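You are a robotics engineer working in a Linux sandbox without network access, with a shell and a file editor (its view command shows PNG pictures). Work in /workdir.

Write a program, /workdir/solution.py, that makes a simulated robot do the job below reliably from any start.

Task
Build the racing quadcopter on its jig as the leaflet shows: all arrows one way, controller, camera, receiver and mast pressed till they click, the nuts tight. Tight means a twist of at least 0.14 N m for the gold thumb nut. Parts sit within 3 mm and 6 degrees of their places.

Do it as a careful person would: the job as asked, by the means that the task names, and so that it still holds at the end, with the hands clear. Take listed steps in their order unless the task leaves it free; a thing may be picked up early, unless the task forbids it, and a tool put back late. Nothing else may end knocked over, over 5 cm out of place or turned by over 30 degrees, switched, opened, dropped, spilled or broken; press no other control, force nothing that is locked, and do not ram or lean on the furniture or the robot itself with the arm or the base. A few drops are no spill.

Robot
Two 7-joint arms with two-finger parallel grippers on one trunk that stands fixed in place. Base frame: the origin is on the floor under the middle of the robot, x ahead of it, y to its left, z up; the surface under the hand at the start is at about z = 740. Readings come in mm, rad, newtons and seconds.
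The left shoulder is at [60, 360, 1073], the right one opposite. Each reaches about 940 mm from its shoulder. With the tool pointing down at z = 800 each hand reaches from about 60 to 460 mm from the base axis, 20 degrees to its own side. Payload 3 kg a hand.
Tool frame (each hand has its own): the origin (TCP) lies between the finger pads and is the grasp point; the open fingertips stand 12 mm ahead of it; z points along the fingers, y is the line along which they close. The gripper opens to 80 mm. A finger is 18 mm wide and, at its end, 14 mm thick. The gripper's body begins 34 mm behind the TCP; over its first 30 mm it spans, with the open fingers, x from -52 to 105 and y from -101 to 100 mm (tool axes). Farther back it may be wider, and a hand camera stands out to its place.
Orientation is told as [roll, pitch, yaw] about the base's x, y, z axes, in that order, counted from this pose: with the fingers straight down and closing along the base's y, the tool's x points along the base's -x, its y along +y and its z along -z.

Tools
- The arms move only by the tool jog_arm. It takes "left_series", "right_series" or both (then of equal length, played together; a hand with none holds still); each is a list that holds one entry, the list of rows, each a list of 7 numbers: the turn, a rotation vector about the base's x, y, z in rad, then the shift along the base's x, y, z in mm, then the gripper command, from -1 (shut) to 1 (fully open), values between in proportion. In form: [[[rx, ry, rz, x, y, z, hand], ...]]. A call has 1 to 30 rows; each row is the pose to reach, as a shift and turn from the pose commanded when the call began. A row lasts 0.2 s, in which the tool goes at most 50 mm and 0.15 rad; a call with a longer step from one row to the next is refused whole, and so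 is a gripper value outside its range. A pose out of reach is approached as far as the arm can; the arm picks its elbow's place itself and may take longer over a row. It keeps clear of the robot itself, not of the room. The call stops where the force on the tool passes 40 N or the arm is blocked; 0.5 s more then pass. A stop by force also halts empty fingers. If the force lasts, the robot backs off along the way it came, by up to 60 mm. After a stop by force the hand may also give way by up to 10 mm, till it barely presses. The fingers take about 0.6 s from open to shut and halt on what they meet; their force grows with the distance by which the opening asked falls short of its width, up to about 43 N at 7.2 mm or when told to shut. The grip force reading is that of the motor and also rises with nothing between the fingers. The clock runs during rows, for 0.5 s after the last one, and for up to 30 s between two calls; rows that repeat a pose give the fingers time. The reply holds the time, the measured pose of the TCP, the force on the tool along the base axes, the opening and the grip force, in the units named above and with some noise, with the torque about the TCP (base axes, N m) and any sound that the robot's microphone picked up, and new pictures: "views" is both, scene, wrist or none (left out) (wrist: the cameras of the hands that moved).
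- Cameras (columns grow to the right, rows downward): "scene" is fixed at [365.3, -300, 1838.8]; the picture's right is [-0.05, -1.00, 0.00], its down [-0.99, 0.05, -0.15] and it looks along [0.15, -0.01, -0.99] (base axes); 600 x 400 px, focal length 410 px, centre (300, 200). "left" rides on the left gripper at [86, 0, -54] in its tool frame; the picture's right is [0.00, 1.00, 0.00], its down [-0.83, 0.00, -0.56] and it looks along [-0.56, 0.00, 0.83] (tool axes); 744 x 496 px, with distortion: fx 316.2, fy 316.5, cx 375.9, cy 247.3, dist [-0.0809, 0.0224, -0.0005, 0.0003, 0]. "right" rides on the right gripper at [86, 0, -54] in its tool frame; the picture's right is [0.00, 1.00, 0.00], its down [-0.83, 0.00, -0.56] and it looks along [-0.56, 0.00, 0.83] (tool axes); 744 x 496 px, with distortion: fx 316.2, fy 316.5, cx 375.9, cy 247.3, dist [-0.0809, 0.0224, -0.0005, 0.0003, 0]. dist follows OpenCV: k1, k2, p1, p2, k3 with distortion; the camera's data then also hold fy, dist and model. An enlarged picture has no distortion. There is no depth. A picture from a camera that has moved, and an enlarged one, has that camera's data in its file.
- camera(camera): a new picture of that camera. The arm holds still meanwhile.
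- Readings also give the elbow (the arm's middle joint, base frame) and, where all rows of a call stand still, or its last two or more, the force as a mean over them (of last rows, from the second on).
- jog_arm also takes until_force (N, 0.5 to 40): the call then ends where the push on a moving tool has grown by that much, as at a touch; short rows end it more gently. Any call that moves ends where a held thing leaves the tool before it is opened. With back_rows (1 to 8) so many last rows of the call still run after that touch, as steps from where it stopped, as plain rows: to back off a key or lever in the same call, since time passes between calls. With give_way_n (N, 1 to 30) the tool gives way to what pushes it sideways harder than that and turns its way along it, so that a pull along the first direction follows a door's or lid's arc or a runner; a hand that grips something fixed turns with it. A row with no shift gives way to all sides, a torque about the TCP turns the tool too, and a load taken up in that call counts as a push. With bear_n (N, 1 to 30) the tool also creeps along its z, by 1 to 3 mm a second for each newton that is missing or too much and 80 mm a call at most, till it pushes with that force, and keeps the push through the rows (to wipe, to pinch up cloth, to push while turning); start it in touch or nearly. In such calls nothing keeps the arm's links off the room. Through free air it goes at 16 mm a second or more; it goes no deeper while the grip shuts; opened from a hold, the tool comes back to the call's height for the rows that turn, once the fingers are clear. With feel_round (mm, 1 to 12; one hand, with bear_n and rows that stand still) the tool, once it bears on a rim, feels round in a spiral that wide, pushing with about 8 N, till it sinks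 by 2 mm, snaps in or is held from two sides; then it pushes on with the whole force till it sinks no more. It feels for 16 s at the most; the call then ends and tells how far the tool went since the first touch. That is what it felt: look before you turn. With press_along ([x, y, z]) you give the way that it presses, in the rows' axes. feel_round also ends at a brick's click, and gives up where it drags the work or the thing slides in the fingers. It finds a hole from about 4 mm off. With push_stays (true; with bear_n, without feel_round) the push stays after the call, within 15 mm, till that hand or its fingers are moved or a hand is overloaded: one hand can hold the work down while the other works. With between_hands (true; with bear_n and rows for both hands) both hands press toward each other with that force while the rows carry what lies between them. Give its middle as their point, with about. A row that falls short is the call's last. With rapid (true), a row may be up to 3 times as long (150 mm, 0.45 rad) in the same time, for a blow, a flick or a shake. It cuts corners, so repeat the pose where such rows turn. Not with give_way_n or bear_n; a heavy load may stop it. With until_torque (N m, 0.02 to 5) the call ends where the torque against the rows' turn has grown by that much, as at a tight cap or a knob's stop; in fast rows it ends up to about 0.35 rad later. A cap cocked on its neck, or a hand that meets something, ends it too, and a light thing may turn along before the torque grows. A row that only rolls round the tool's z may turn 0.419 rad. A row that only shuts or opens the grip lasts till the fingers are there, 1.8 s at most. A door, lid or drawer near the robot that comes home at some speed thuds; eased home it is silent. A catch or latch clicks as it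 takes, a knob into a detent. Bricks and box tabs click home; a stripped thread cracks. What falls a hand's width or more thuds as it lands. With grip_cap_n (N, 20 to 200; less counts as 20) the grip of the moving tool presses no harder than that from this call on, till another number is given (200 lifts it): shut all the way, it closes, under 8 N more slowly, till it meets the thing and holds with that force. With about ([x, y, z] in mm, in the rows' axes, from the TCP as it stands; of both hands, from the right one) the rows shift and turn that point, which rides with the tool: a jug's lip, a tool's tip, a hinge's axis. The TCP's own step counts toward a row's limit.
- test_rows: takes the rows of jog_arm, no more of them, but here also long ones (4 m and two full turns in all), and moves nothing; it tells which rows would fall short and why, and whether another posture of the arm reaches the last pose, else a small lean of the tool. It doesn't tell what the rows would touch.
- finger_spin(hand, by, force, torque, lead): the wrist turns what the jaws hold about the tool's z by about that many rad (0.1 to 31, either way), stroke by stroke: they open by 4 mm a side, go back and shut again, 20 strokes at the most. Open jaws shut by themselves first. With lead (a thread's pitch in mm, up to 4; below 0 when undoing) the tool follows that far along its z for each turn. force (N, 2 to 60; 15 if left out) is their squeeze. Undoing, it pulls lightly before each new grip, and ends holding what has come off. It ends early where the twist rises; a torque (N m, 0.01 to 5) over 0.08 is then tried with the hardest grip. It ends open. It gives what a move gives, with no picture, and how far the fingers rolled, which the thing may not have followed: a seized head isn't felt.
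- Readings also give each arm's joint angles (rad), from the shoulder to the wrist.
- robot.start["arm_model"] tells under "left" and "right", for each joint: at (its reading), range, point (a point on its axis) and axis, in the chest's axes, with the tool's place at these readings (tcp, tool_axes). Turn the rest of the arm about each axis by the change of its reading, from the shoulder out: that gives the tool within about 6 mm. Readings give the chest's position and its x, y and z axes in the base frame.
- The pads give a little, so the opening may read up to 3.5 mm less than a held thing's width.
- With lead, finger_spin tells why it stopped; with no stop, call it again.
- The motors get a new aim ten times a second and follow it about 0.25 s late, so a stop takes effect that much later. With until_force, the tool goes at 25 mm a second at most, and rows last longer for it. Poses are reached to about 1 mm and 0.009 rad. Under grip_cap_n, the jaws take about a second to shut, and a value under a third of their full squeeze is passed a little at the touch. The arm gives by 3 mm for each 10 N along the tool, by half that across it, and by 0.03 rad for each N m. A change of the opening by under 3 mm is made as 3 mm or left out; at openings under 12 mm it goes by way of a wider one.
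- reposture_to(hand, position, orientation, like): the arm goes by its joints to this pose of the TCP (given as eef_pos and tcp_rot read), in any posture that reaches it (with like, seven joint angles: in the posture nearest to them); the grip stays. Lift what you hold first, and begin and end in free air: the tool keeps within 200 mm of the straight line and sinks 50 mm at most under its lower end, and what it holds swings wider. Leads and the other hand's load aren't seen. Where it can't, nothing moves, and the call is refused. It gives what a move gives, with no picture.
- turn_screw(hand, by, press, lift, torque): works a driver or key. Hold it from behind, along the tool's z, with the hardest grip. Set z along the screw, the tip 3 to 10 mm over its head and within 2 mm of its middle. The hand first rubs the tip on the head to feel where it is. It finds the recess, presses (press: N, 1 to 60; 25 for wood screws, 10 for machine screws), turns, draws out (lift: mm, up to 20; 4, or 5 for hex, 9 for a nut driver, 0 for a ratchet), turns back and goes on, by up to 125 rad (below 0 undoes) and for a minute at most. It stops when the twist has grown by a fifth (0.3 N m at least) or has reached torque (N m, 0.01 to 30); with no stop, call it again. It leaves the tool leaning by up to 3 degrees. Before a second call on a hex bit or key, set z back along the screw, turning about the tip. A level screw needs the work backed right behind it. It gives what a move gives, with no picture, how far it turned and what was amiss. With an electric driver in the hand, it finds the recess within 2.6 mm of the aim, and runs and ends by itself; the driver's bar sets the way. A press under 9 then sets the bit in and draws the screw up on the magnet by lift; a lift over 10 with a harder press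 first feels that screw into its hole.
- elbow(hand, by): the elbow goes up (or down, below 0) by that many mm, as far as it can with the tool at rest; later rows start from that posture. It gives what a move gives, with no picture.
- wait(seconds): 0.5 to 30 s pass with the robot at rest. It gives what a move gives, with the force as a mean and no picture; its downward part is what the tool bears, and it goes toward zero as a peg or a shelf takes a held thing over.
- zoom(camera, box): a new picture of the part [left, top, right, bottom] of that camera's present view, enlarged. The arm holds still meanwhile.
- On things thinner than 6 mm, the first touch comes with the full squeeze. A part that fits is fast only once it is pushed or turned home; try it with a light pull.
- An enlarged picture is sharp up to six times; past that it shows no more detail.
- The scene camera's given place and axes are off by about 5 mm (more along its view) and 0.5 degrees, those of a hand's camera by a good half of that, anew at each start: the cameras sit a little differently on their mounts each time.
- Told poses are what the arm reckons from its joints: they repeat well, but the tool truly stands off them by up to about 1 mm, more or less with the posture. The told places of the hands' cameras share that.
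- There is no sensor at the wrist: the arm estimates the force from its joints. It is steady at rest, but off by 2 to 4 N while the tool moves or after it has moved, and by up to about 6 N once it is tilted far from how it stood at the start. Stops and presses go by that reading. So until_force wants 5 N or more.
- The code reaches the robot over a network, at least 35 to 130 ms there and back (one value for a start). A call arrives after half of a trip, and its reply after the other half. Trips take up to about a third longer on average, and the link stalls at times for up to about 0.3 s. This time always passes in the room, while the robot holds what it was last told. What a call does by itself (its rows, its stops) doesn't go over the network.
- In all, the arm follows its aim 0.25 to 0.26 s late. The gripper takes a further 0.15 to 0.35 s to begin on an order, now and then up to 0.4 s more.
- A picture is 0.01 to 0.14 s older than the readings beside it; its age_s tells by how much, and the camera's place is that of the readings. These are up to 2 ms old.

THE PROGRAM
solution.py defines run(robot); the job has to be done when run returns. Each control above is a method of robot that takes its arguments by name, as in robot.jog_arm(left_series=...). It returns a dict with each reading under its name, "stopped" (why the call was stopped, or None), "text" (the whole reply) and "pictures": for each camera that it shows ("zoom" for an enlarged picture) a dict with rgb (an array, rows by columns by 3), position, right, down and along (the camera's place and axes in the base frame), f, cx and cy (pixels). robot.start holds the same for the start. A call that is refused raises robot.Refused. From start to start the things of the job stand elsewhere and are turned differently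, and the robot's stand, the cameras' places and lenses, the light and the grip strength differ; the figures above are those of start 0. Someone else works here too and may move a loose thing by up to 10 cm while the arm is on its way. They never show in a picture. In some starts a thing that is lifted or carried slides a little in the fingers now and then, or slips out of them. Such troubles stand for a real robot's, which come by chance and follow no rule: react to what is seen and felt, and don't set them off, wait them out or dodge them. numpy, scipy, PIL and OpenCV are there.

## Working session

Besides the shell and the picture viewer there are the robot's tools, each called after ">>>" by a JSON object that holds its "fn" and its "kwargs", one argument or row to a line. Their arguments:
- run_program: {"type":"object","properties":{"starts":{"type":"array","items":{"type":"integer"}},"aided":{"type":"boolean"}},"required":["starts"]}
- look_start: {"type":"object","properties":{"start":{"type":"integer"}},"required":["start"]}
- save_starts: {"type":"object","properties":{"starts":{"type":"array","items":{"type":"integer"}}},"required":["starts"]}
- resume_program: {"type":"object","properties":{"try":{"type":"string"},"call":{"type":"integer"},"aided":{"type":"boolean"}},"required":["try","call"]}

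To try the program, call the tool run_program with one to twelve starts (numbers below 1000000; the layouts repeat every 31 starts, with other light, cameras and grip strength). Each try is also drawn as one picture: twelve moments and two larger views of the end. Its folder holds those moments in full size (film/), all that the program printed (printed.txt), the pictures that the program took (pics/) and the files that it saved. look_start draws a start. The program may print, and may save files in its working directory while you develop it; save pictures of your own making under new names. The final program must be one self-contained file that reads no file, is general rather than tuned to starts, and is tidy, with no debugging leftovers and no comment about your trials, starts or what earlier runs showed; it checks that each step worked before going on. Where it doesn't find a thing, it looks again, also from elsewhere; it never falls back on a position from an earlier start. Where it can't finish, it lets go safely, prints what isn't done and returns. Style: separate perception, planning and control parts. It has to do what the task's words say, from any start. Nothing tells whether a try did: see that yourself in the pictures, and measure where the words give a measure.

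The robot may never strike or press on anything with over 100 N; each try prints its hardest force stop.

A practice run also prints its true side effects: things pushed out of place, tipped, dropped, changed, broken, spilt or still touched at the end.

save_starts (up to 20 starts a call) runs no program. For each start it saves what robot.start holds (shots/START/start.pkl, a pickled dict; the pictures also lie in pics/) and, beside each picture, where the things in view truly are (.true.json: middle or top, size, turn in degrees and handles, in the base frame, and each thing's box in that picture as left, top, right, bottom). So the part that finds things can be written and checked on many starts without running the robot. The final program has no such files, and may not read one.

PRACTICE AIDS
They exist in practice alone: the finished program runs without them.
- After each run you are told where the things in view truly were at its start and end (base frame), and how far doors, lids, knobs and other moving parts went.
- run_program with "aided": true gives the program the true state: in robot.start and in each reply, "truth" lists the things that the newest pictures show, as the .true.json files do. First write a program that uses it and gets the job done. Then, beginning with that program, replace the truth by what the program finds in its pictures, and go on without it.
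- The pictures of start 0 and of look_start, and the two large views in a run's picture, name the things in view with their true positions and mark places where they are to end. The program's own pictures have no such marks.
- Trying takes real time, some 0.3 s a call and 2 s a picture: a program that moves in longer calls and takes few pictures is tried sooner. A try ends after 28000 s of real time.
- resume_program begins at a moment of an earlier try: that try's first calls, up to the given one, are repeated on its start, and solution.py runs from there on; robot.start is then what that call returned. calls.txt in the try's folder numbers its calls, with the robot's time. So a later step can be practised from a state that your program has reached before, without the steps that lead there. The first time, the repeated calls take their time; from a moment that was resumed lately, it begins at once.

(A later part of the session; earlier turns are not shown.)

```bash
cd /workdir && ls && wc -l src/* && cat dev.py
```

```text
__pycache__
bak
dev.py
devlog.py
pics
runs
shots
solution.py
src
start0
tmp
worlds
xlib.py
   252 src/a_geometry.py
   183 src/b_models.py
   244 src/c_vision.py
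   379 src/d_detect.py
    72 src/e_arm.py
   124 src/f_world.py
   247 src/g_plan.py
   108 src/h_control.py
   183 src/i_sense.py
   461 src/j_job.py
  2253 total
import glob,pickle,time,sys
sys.path.insert(0,'/workdir')
for f_ in sorted(glob.glob('/workdir/src/[a-y]_*.py')): exec(compile(open(f_).read(),f_,'exec'))
np.set_printoptions(suppress=True,precision=2,linewidth=170)
import devlog; log=devlog.Log(); LIMIT=99
cv2.setNumThreads(1)
```

```bash
cd /workdir && cat src/a_*.py src/b_*.py
```

```text
import copy
import functools
import itertools
from collections import Counter, namedtuple

import cv2
import numpy as np
from scipy.ndimage import distance_transform_edt
from scipy.spatial import ConvexHull
from scipy.spatial.transform import Rotation

# =====================================================================================
# Geometry (mm and rad; a pose is a 4 x 4 matrix)
# =====================================================================================

DEG = np.pi / 180
UP = np.array([0.0, 0.0, 1.0])


def shift(x=0.0, y=0.0, z=0.0):
    pose = np.eye(4)
    pose[:3, 3] = x, y, z
    return pose


def turn(x=0.0, y=0.0, z=0.0):
    """The pose of a rotation vector."""
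    pose = np.eye(4)
    pose[:3, :3] = cv2.Rodrigues(np.array([x, y, z], float))[0]
    return pose


def motion(step):
    """The pose of six numbers: a shift, then a rotation vector."""
    pose = turn(*step[3:6])
    pose[:3, 3] = step[:3]
    return pose


def flat(x, y, z, yaw):
    return motion([x, y, z, 0, 0, yaw])


def inverse(pose):
    back = np.eye(4)
    back[:3, :3] = pose[:3, :3].T
    back[:3, 3] = -pose[:3, :3].T @ pose[:3, 3]
    return back


def apply(pose, points):
    return np.asarray(points, float) @ pose[:3, :3].T + pose[:3, 3]


def moved(pose, step):
    """The pose shifted, and turned about its own origin, along the base's axes."""
    result = turn(*step[3:6]) @ pose
    result[:3, 3] = pose[:3, 3] + step[:3]
    return result


def step_between(start, end):
    """The step for which moved(start, step) is end."""
    spin = Rotation.from_matrix(end[:3, :3] @ start[:3, :3].T).as_rotvec()
    return np.r_[end[:3, 3] - start[:3, 3], spin]


def yaw_of(pose):
    return np.arctan2(pose[1, 0], pose[0, 0])


def tilt_of(pose):
    return np.arccos(np.clip(pose[2, 2], -1, 1))


def wrap(angle):
    return (angle + np.pi) % (2 * np.pi) - np.pi


def norm(vectors):
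    vectors = np.asarray(vectors, float)
    return np.sqrt(np.einsum("...k,...k->...", vectors, vectors))


def unit(vectors):
    return vectors / (norm(vectors)[..., None] + 1e-12)


def circle(x, y, radius, corners=None):
    angles = np.linspace(0, 2 * np.pi, corners or (24 if radius < 5.5 else 40), endpoint=False)
    return np.c_[x + radius * np.cos(angles), y + radius * np.sin(angles)]


def mirrored(half):
    """A closed outline from its half on the +y side."""
    return np.array(list(half) + [(x, -y) for x, y in half[::-1] if y != 0], float)


def at_height(outline, z):
    return np.c_[outline, np.full(len(outline), float(z))]


def prism(outline, low, high):
    return np.vstack([at_height(outline, low), at_height(outline, high)])


def box(x0, x1, y0, y1, z0, z1):
    return np.array(list(itertools.product((x0, x1), (y0, y1), (z0, z1))), float)


def lathe(x, y, *profile):
    """An upright round solid from its (radius, height) pairs."""
    corners = len(circle(0, 0, profile[0][0]))
    return np.vstack([at_height(circle(x, y, radius, corners), z) for radius, z in profile])


def cylinder(x, y, radius, low, high):
    return lathe(x, y, (radius, low), (radius, high))


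def rod(start, end, radius):
    start, end = np.array(start, float), np.array(end, float)
    way = unit(end - start)
    side = unit(np.cross(way, UP))
    ring = circle(0, 0, radius) @ np.array([side, np.cross(way, side)])
    return np.vstack([start + ring, end + ring])


def rounded_box(x0, x1, y0, y1, z0, z1, radius):
    ball = unit(np.array([p for p in itertools.product((0, 0.45, 1), repeat=3) if max(p) == 1]))
    inner = box(x0 + radius, x1 - radius, y0 + radius, y1 - radius, z0 + radius, z1 - radius)
    return np.vstack([corner + radius * ball * out for corner, out in zip(inner, box(-1, 1, -1, 1, -1, 1))])


class Solid:
    """A convex solid, as its bounding planes."""

    def __init__(self, corners):
        self.corners = corners
        self.hull = ConvexHull(corners)
        self.planes = np.unique(self.hull.equations.round(4), axis=0)
        self.middle = (corners.min(0) + corners.max(0)) / 2
        self.radius = norm(corners - self.middle).max()
        self.rims = corners
        if len(corners) <= 16:
            pairs = corners[np.array(list(itertools.combinations(range(len(corners)), 2)))]
            self.rims = np.vstack([corners] + [pairs[:, 0] + share * (pairs[:, 1] - pairs[:, 0]) for share in (0.3, 0.7)])

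    def gaps(self, points):
        """A lower bound of each point's distance; below zero inside."""
        return (points @ self.planes[:, :3].T + self.planes[:, 3]).max(1)

    def skin(self, spacing):
        """Points all over the solid's surface, about that far apart."""
        points = [self.corners]
        for a, b, c in self.corners[self.hull.simplices]:
            count = int(max(norm(a - b), norm(b - c), norm(c - a)) / spacing * 2) + 1
            u, v = np.array([(i, j) for i in range(count + 1) for j in range(count + 1 - i)]).T[..., None] / count
            points.append(a + u * (b - a) + v * (c - a))
        points = np.vstack(points)
        return points[np.unique(np.round(points / spacing), axis=0, return_index=True)[1]]

    def heights(self, pose, places):
        """How low and how high the solid, in that pose, reaches over each place; low is above high beside it."""
        normals = self.planes[:, :3] @ pose[:3, :3].T
        room = (normals @ pose[:3, 3] - self.planes[:, 3]) - places @ normals[:, :2].T
        rise = np.where(np.abs(normals[:, 2]) < 1e-4, 1e-4, normals[:, 2])
        return (room[:, rise < 0] / rise[rise < 0]).max(1), (room[:, rise > 0] / rise[rise > 0]).min(1)

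    def hides(self, points, eye, grown):
        """Which points the solid, grown by that much, hides from the eye."""
        rays = eye - points
        share = np.clip(((self.middle - points) * rays).sum(1) / (rays * rays).sum(1), 0, 1)
        hidden = norm(points + share[:, None] * rays - self.middle) < self.radius + max(grown, 0)
        if hidden.any():
            height = points[hidden] @ self.planes[:, :3].T + self.planes[:, 3] - grown
            slope = rays[hidden] @ self.planes[:, :3].T
            cut = -height / np.where(np.abs(slope) < 1e-9, 1e-9, slope)
            enter = np.where(slope <= -1e-9, cut, 0).max(1)
            leave = np.where(slope > -1e-9, cut, 1).min(1)
            hidden[hidden] = np.maximum(enter, 0) < leave
        return hidden


class Shape:
    """A rigid thing: convex solids, and outlines (holes, prints) that face up in its own frame.

    Both come as (colour, corners); the colour is None where it tells nothing.
    """

    def __init__(self, solids, marks=(), spacing=1.0):
        self.colours = [colour for colour, _ in solids]
        self.solids = [Solid(corners) for _, corners in solids]
        self.marks = list(marks)
        self.corners = np.vstack([corners for _, corners in list(solids) + self.marks])
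        ends, sides, first = [], [], 0
        for solid in self.solids:
            normals = solid.hull.equations[:, :3]
            for face, (triangle, others) in enumerate(zip(solid.hull.simplices, solid.hull.neighbors)):
                for k, other in enumerate(others):
                    if face < other and normals[face] @ normals[other] < 0.99999:
                        ends.append(first + np.delete(triangle, k))
                        sides.append((normals[face], normals[other]))
            first += len(solid.corners)
        for _, mark in marks:
            ends += [first + np.array([k, (k + 1) % len(mark)]) for k in range(len(mark))]
            sides += [(UP, UP)] * len(mark)
            first += len(mark)
        ends, sides = np.array(ends), np.array(sides)
        lengths = norm(self.corners[ends[:, 1]] - self.corners[ends[:, 0]])
        counts = np.maximum(1, np.round(lengths / spacing)).astype(int)
        edge = np.repeat(np.arange(len(ends)), counts)
        self.ends, self.sides, self.lengths = ends[edge], sides[edge], (lengths / counts)[edge]
        self.share = np.concatenate([(np.arange(n) + 0.5) / n for n in counts])[:, None]
        start, end = self.corners[self.ends[:, 0]], self.corners[self.ends[:, 1]]
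        self.points, self.tangents = start + self.share * (end - start), unit(end - start)
        bend = (self.sides[:, 0] * self.sides[:, 1]).sum(1)
        self.sharp = (bend < 0.5) | (bend == 1)
        self.middle = (self.corners.min(0) + self.corners.max(0)) / 2
        self.radius = norm(self.corners - self.middle).max()

    def hides(self, points, eye, grown=-0.05):
        hidden = np.zeros(len(points), bool)
        for solid in self.solids:
            hidden[~hidden] = solid.hides(points[~hidden], eye, grown)
        return hidden

    def edges_seen(self, eye, most):
        """Indices of up to so many edge points that show from the eye (given in the shape's frame)."""
        facing = np.einsum("nkj,nj->nk", self.sides, eye - self.points) > 0
        seen = np.flatnonzero((facing[:, 0] != facing[:, 1]) | (facing[:, 0] & self.sharp))
        run = np.cumsum(self.lengths[seen])
        seen = seen[np.unique(np.searchsorted(run, np.linspace(0, run[-1], most, endpoint=False)))]
        return seen[~self.hides(self.points[seen], eye)]

    def gaps(self, points):
        return np.min([solid.gaps(points) for solid in self.solids], axis=0)

    def relief(self, pose, pitch=1.0):
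        """The shape from above, on a grid: its first cell, and each cell's top, solid (or -1) and that solid's foot."""
        corners = apply(pose, self.corners)[:, :2] / pitch
        first = np.floor(corners.min(0)).astype(int) - 1
        size = np.ceil(corners.max(0)).astype(int) + 2 - first
        top, foot, owner = np.full(size, -np.inf, np.float32), np.zeros(size, np.float32), np.full(size, -1)
        for index, solid in enumerate(self.solids):
            span = apply(pose, solid.corners)[:, :2] / pitch - first
            cells = np.mgrid[tuple(slice(int(a), int(b) + 2) for a, b in zip(span.min(0), span.max(0)))].reshape(2, -1)
            low, high = solid.heights(pose, (cells.T + first) * pitch)
            above = (low <= high) & (high > top[tuple(cells)])
            cells = tuple(cells[:, above])
            top[cells], foot[cells], owner[cells] = high[above], low[above], index
        return first, top, owner, foot
# =====================================================================================
# The kit. A part's frame has its origin on the underside, x along the arrow and z up.
# =====================================================================================

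def arrow(x, length, z):
    half = [(x - length / 2, 0.13 * length), (x, 0.13 * length), (x, 0.35 * length), (x + length / 2, 0)]
    return at_height(mirrored(half), z)


def hole(x, y, radius, z):
    return None, at_height(circle(x, y, radius), z)


def pin(x, y, radius, low, high, bevel, run=None):
    return lathe(x, y, (radius, low), (radius, high - (run or bevel)), (radius - bevel, high))


def four(x, y):
    return [(x, y), (x, -y), (-x, y), (-x, -y)]


def block(half_x, half_y, bevel, low, high):
    half = [(-half_x, half_y - bevel), (bevel - half_x, half_y), (half_x - bevel, half_y), (half_x, half_y - bevel)]
    return prism(mirrored(half), low, high)


def motor_arm(colour):
    """The origin is at the hole for the stud, and the motor lies along x."""
    return Shape([(colour, prism(mirrored([(-21, 5), (-8, 8.5), (84, 7.1)]), 0, 5)),
                  (colour, cylinder(96, 0, 15.5, 0, 5)), (colour, rounded_box(34, 60, -5.8, 5.8, 3, 10, 1.2)),
                  ("black", box(60, 83, -3.9, 3.9, 4, 6.6)), (None, cylinder(96, 0, 12, 5, 10)),
                  ("black", pin(96, 0, 13.9, 10, 24, 0.8)), (None, pin(96, 0, 2.5, 24, 34, 0.5))],
                 [hole(0, 0, 2.7, 5), hole(-15, 0, 1.75, 5)] + [hole(96 + x, y, 2.55, 24) for x, y in circle(0, 0, 8.5, 6)])


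STUDS = four(40, 22)
POSTS = four(15.25, 15.25)
PLATE = prism(mirrored([(-75, 18), (-52, 29), (52, 29), (80, 14)]), 0, 3)
BOARD = mirrored([(-20.5, 16.5), (-19.33, 19.33), (-16.5, 20.5), (16.5, 20.5), (19.33, 19.33), (20.5, 16.5)])
STUD_HOLES = [hole(x, y, 2.8, 3) for x, y in STUDS]

SHAPES = {
    "jig": Shape(
        [("wood", box(-124.3, 124.3, -106.3, 106.3, 0, 6)), (None, box(-71.75, 74.65, -19.8, 19.8, 6, 17.6)),
         (None, pin(-63, 0, 4.9, 17.6, 24.9, 0.8)), (None, pin(65.9, 0, 3, 17.6, 24.9, 0.8))]
        + [(None, cylinder(x, y, 11.75, 6, 20.6)) for x, y in four(107.5, 89.6)],
        [("orange", arrow(99.8, 35.8, 6))], spacing=2),
    "rack": Shape(
        [("wood", box(-130, 130, -57.5, 57.5, 0, 5))]
        + [("wood", box(-130, 130, y - 4, y + 4, 5, 15)) for y in (-39.5, 39.5)], spacing=3),
    "peg strip": Shape(
        [("wood", box(-80, 80, -16, 16, 0, 5.5))] + [(None, cylinder(x, 0, 2.2, 5.5, 16)) for x in (-60, -20, 20, 60)],
        spacing=2),
    "leaflet": Shape(
        [("white", np.array([(x, y, z) for y in (-210, 210) for x, z in ((0, 0), (131, 266.5), (132, 266), (1, 0))])),
         (None, np.array([(x, y, z) for y in (-209, 209) for x, z in ((2, 0), (62, 120), (165, 0))]))], spacing=5),
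    "bottom plate": Shape(
        [("black", PLATE)] + [(None, pin(x, y, 2.5, 3, 52.4, 1, 1.2)) for x, y in STUDS]
        + [(None, pin(x, y, 1.4, 3, 7.6, 0.5)) for x, y in four(29.39, 11.39)],
        [("orange", arrow(0, 32.2, 3.15)), hole(-63, 0, 5.25, 3), hole(66, 0, 3.25, 3)]),
    "orange arm": motor_arm("orange"),
    "white arm": motor_arm("white"),
    "deck plate": Shape(
        [("grey", PLATE)] + [(None, pin(x, y, 1.5, 3, 22.4, 0.6, 1.2)) for x, y in POSTS]
        + [(None, pin(x, 0, radius, 3, 8, 0.6)) for x, radius in ((-64, 2.5), (-53.5, 1.5), (56, 2.5), (66.5, 1.5))],
        [("orange", arrow(31, 14.1, 3.1)), ("black", at_height(mirrored([(-11.5, 11.5), (11.5, 11.5)]), 3.2))]
        + STUD_HOLES),
    "power board": Shape(
        [("blue", prism(BOARD, 0, 9)), ("black", rod((-25, -9, 4.5), (-25, 9, 4.5), 4.35))],
        [("white", arrow(0, 20.1, 9)), ("black", at_height([(-9, -15), (9, -15), (9, -19), (-9, -19)], 9))]
        + [hole(x, y, 1.9, 9) for x, y in POSTS]),
    "controller": Shape(
        [("red", prism(BOARD, 4.3, 10)), ("black", prism(BOARD, 0, 4.3))],
        [("white", arrow(0, 20.1, 10))] + [hole(x, y, 1.9, 10) for x, y in POSTS]),
    "receiver": Shape(
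        [("green", rounded_box(-10.9, 10.9, -9.4, 9.4, 6.4, 16, 1.4)), ("green", block(10.7, 9.2, 0.8, 0, 6.4))]
        + [("black", rod((-10.9, 5.2 * side, 11.7), (-26.8, 10.9 * side, 15.4), 1.3)) for side in (1, -1)]),
    "camera": Shape(
        [("yellow", rounded_box(-11, 11, -9.5, 9.5, 5.5, 24, 2.1)), ("yellow", block(10.9, 9.4, 1.2, 0, 5.5)),
         ("black", apply(shift(0, 0, 14.5) @ turn(0, np.pi / 2, 0), pin(0, 0, 6.9, 11, 20, 1)))]),
    "standoff": Shape([("purple", cylinder(0, 0, 6, 0, 30))], [hole(0, 0, 2.9, 30)]),
    "top plate": Shape(
        [("black", PLATE), (None, pin(0, 0, 4, 3, 12.2, 1))], [("orange", arrow(64, 22.2, 3.1))] + STUD_HOLES),
    "nut": Shape([("yellow", cylinder(0, 0, 10.1, 2.1, 12)), (None, cylinder(0, 0, 7.2, 0, 2.1))], [hole(0, 0, 2.7, 12)]),
    "mast": Shape(
        [("white", lathe(0, 0, (19, 36), (19, 41), (18.6, 42.5), (17.5, 43.6), (16, 44))),
         ("black", cylinder(0, 0, 14, 0, 9.5)), ("black", cylinder(0, 0, 8.6, 9.5, 12.2)),
         ("black", cylinder(0, 0, 4, 12.2, 36))]),
}

ROUND = ("standoff", "nut", "mast")
SIDES = [(0, 1, 0), (0, -1, 0)]
FALLEN = {  # the directions, in a part's frame, that can point down when it does not stand upright
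    "bottom plate": [(0, 0, 1), (0, 1, 0.09), (0, -1, 0.09)], "deck plate": [(0, 0.25, 1), (0, -0.25, 1)],
    "top plate": [(0, 0.2, 1), (0, -0.2, 1)], "orange arm": [(-0.07, 1, 0.08), (-0.07, -1, 0.08)],
    "white arm": [(-0.07, 1, 0.08), (-0.07, -1, 0.08)], "power board": [(0, 0, 1), (1, 0, 0)] + SIDES,
    "controller": [(0, 0, 1), (1, 0, 0), (-1, 0, 0)] + SIDES, "receiver": SIDES + [(0, 0, 1), (1, 0, 0)],
    "camera": SIDES + [(0, 0, 1), (-1, 0, 0)], "standoff": [(0, 1, 0)], "nut": [(0, 0, 1), (0, 1, 0)],
    "mast": [(0, 1, -0.14), (0, 0, 1)]}


@functools.cache
def rests(kind):
    """The poses in which a thing can lie on a level top, its middle over the origin; upright comes first."""
    shape, poses = SHAPES[kind], []
    for down in unit(np.array([-UP] + FALLEN.get(kind, []), float)):
        axis = np.cross(down, -UP)
        pose = turn(*(unit(axis) if axis.any() else np.array([1.0, 0, 0])) * np.arccos(-down[2]))
        middle = apply(pose, shape.middle)
        poses.append(shift(-middle[0], -middle[1], -apply(pose, shape.corners)[:, 2].min()) @ pose)
    return poses


TOOL_DOWN = np.diag([-1.0, 1.0, -1.0, 1.0])
FULLY_OPEN = 80.0


def finger_solids(width):
    """The two fingers, that far apart, in the tool's frame: pads, tips and their slanted stems."""
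    side = [(-8.55, -5.3), (8.55, -5.3), (8.55, 9.85), (6.2, 12), (-6.2, 12), (-8.55, 9.85)]
    stem = [(8.55, 8.1, -5.3), (8.55, 15.6, -5.3), (10.6, 25.05, -22.5), (10.6, 17.4, -22.5)]
    finger = [np.array([(x, y, z) for x, z in side for y in faces]) for faces in ((-0.1, 9.45), (9.45, 14.3))]
    finger.append(np.array([(sign * x, y, z) for sign in (1, -1) for x, y, z in stem]))
    return [apply(turn(z=angle) @ shift(y=width / 2), solid) for angle in (0, np.pi) for solid in finger]


def palm_solids(width):
    """The rest of the hand: the fingers' roots, the body, the box and the camera on it, and the flange."""
    roots = [apply(turn(z=angle) @ shift(y=width / 2), box(-10.6, 10.6, 11, 26, -34, -22.5)) for angle in (0, np.pi)]
    body = np.vstack([box(-21, 21, -101, 101, -36, -34), box(-32, 32, -104, 104, -100, -60)])
    return roots + [body, box(-53, -26, -16, 16, -84, -46), box(26, 106, -22, 22, -85, -58),
                    box(72, 106, -16, 16, -60, -43), cylinder(0, 0, 48, -160, -88)]


@functools.lru_cache(maxsize=8)
def hand_shape(width):
    return Shape([(None, solid) for solid in finger_solids(width) + palm_solids(width)[:3]], spacing=50)


# A seat: where a part belongs in the jig's frame, how far above that its holes meet the pins, and how it is made fast.
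Seat = namedtuple("Seat", "kind pose entry fastening", defaults=[None])
ARM_SEATS = [Seat("orange arm" if x > 0 else "white arm", flat(x, y, 21, np.arctan2(np.sign(y), np.sign(x))), 49.4)
             for x, y in STUDS]
SEATS = ([Seat("bottom plate", shift(z=18), 7)] + ARM_SEATS
         + [Seat("deck plate", shift(z=26), 44.4), Seat("power board", shift(z=29), 19.4),
            Seat("controller", shift(z=38), 10.4, "click"), Seat("receiver", shift(-59, 0, 29), 5, "click"),
            Seat("camera", shift(61, 0, 29), 5, "click")]
         + [Seat("standoff", shift(x, y, 29), 41.4) for x, y in STUDS] + [Seat("top plate", shift(z=59), 11.4)]
         + [Seat("nut", shift(x, y, 62), 8.4, "thread") for x, y in STUDS] + [Seat("mast", shift(z=62), 9.2, "click")])
KIT = Counter(seat.kind for seat in SEATS)

# A pinch: a point between two faces, the line across them (None if the part is round there), their distance,
# how far past the point the fingertips should and must reach, and a cost. Those under 1 are firm enough for fitting.
Pinch = namedtuple("Pinch", "point axis width sink least cost")
ALONG, ACROSS = (1, 0, 0), (0, 1, 0)


def edge_pinches(*places):
    return [Pinch((x, 0, 1.5), ACROSS, 58, 4, 0.8, abs(x) / 40) for x in places]


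ARM_PINCHES = [Pinch((x, 0, 2.5), ACROSS, width, 4, 1, cost) for x, width, cost in
               ((46, 15.4, 0), (30, 15.8, 0.5), (62, 14.9, 0.6))] + [Pinch((96, 0, 17), None, 27.8, 5, 2, 2)]
BOARD_PINCHES = [Pinch((0, 0, 5), ACROSS, 41, 4, 1, 0), Pinch((0, 0, 5), (0, 0, 1), 10, 5, 1, 2)] + [
    Pinch((0, 0, 5), (1, y, 0), 54.7, 4, 1, 3) for y in (1, -1)]
PINCHES = {
    "bottom plate": edge_pinches(0, 9, -9) + [Pinch((x, 0, 42), ACROSS, 49, 6, 2, 2) for x in (40, -40)]
    + [Pinch((x, y, 40), None, 5, 6, 3, 4) for x, y in STUDS],
    "deck plate": edge_pinches(0, 10, -10, 25, -25) + [Pinch((0, 0, 14), (1, y, 0), 46.1, 5, 2, 3) for y in (1, -1)]
    + [Pinch((0, y, 14), ALONG, 33.5, 5, 2, 2.5) for y in (15.25, -15.25)]
    + [Pinch((x, 0, 14), ACROSS, 33.5, 5, 2, 2.5) for x in (15.25, -15.25)],
    "top plate": edge_pinches(0, 12, -12, 25, -25, 38, -38) + [Pinch((0, 0, 8), None, 8, 4, 2, 2.5)],
    "orange arm": ARM_PINCHES, "white arm": ARM_PINCHES,
    "power board": BOARD_PINCHES + [Pinch((-4.4, 0, 4.5), ALONG, 49.9, 4, 2, 1.5)],
    "controller": BOARD_PINCHES + [Pinch((0, 0, 5), ALONG, 41, 4, 1, 0.2)],
    "receiver": [Pinch((0, 0, 9), ACROSS, 18.8, 5, 2, 0), Pinch((0, 0, 8), (0, 0, 1), 16, 5, 2, 1)],
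    "camera": [Pinch((0, 0, 14.5), ACROSS, 19, 5, 2, 0), Pinch((4.5, 0, 14.5), ALONG, 31, 8, 3, 1),
               Pinch((0, 0, 12), (0, 0, 1), 24, 6, 2, 1)],
    "standoff": [Pinch((0, 0, 24), None, 12, 5, 2.5, 0), Pinch((0, 0, 15), (0, 0, 1), 30, 5, 2.5, 1)],
    "nut": [Pinch((0, 0, 7), None, 20.2, 4.5, 2, 0), Pinch((0, 0, 6), (0, 0, 1), 12, 5, 2.5, 1)],
    "mast": [Pinch((0, 0, 38.5), None, 38, 6, 2.5, 0), Pinch((0, 0, 5), None, 28, 5, 2.5, 1.5),
             Pinch((0, 0, 22), (0, 0, 1), 44, 5, 2.5, 2)],
}
```

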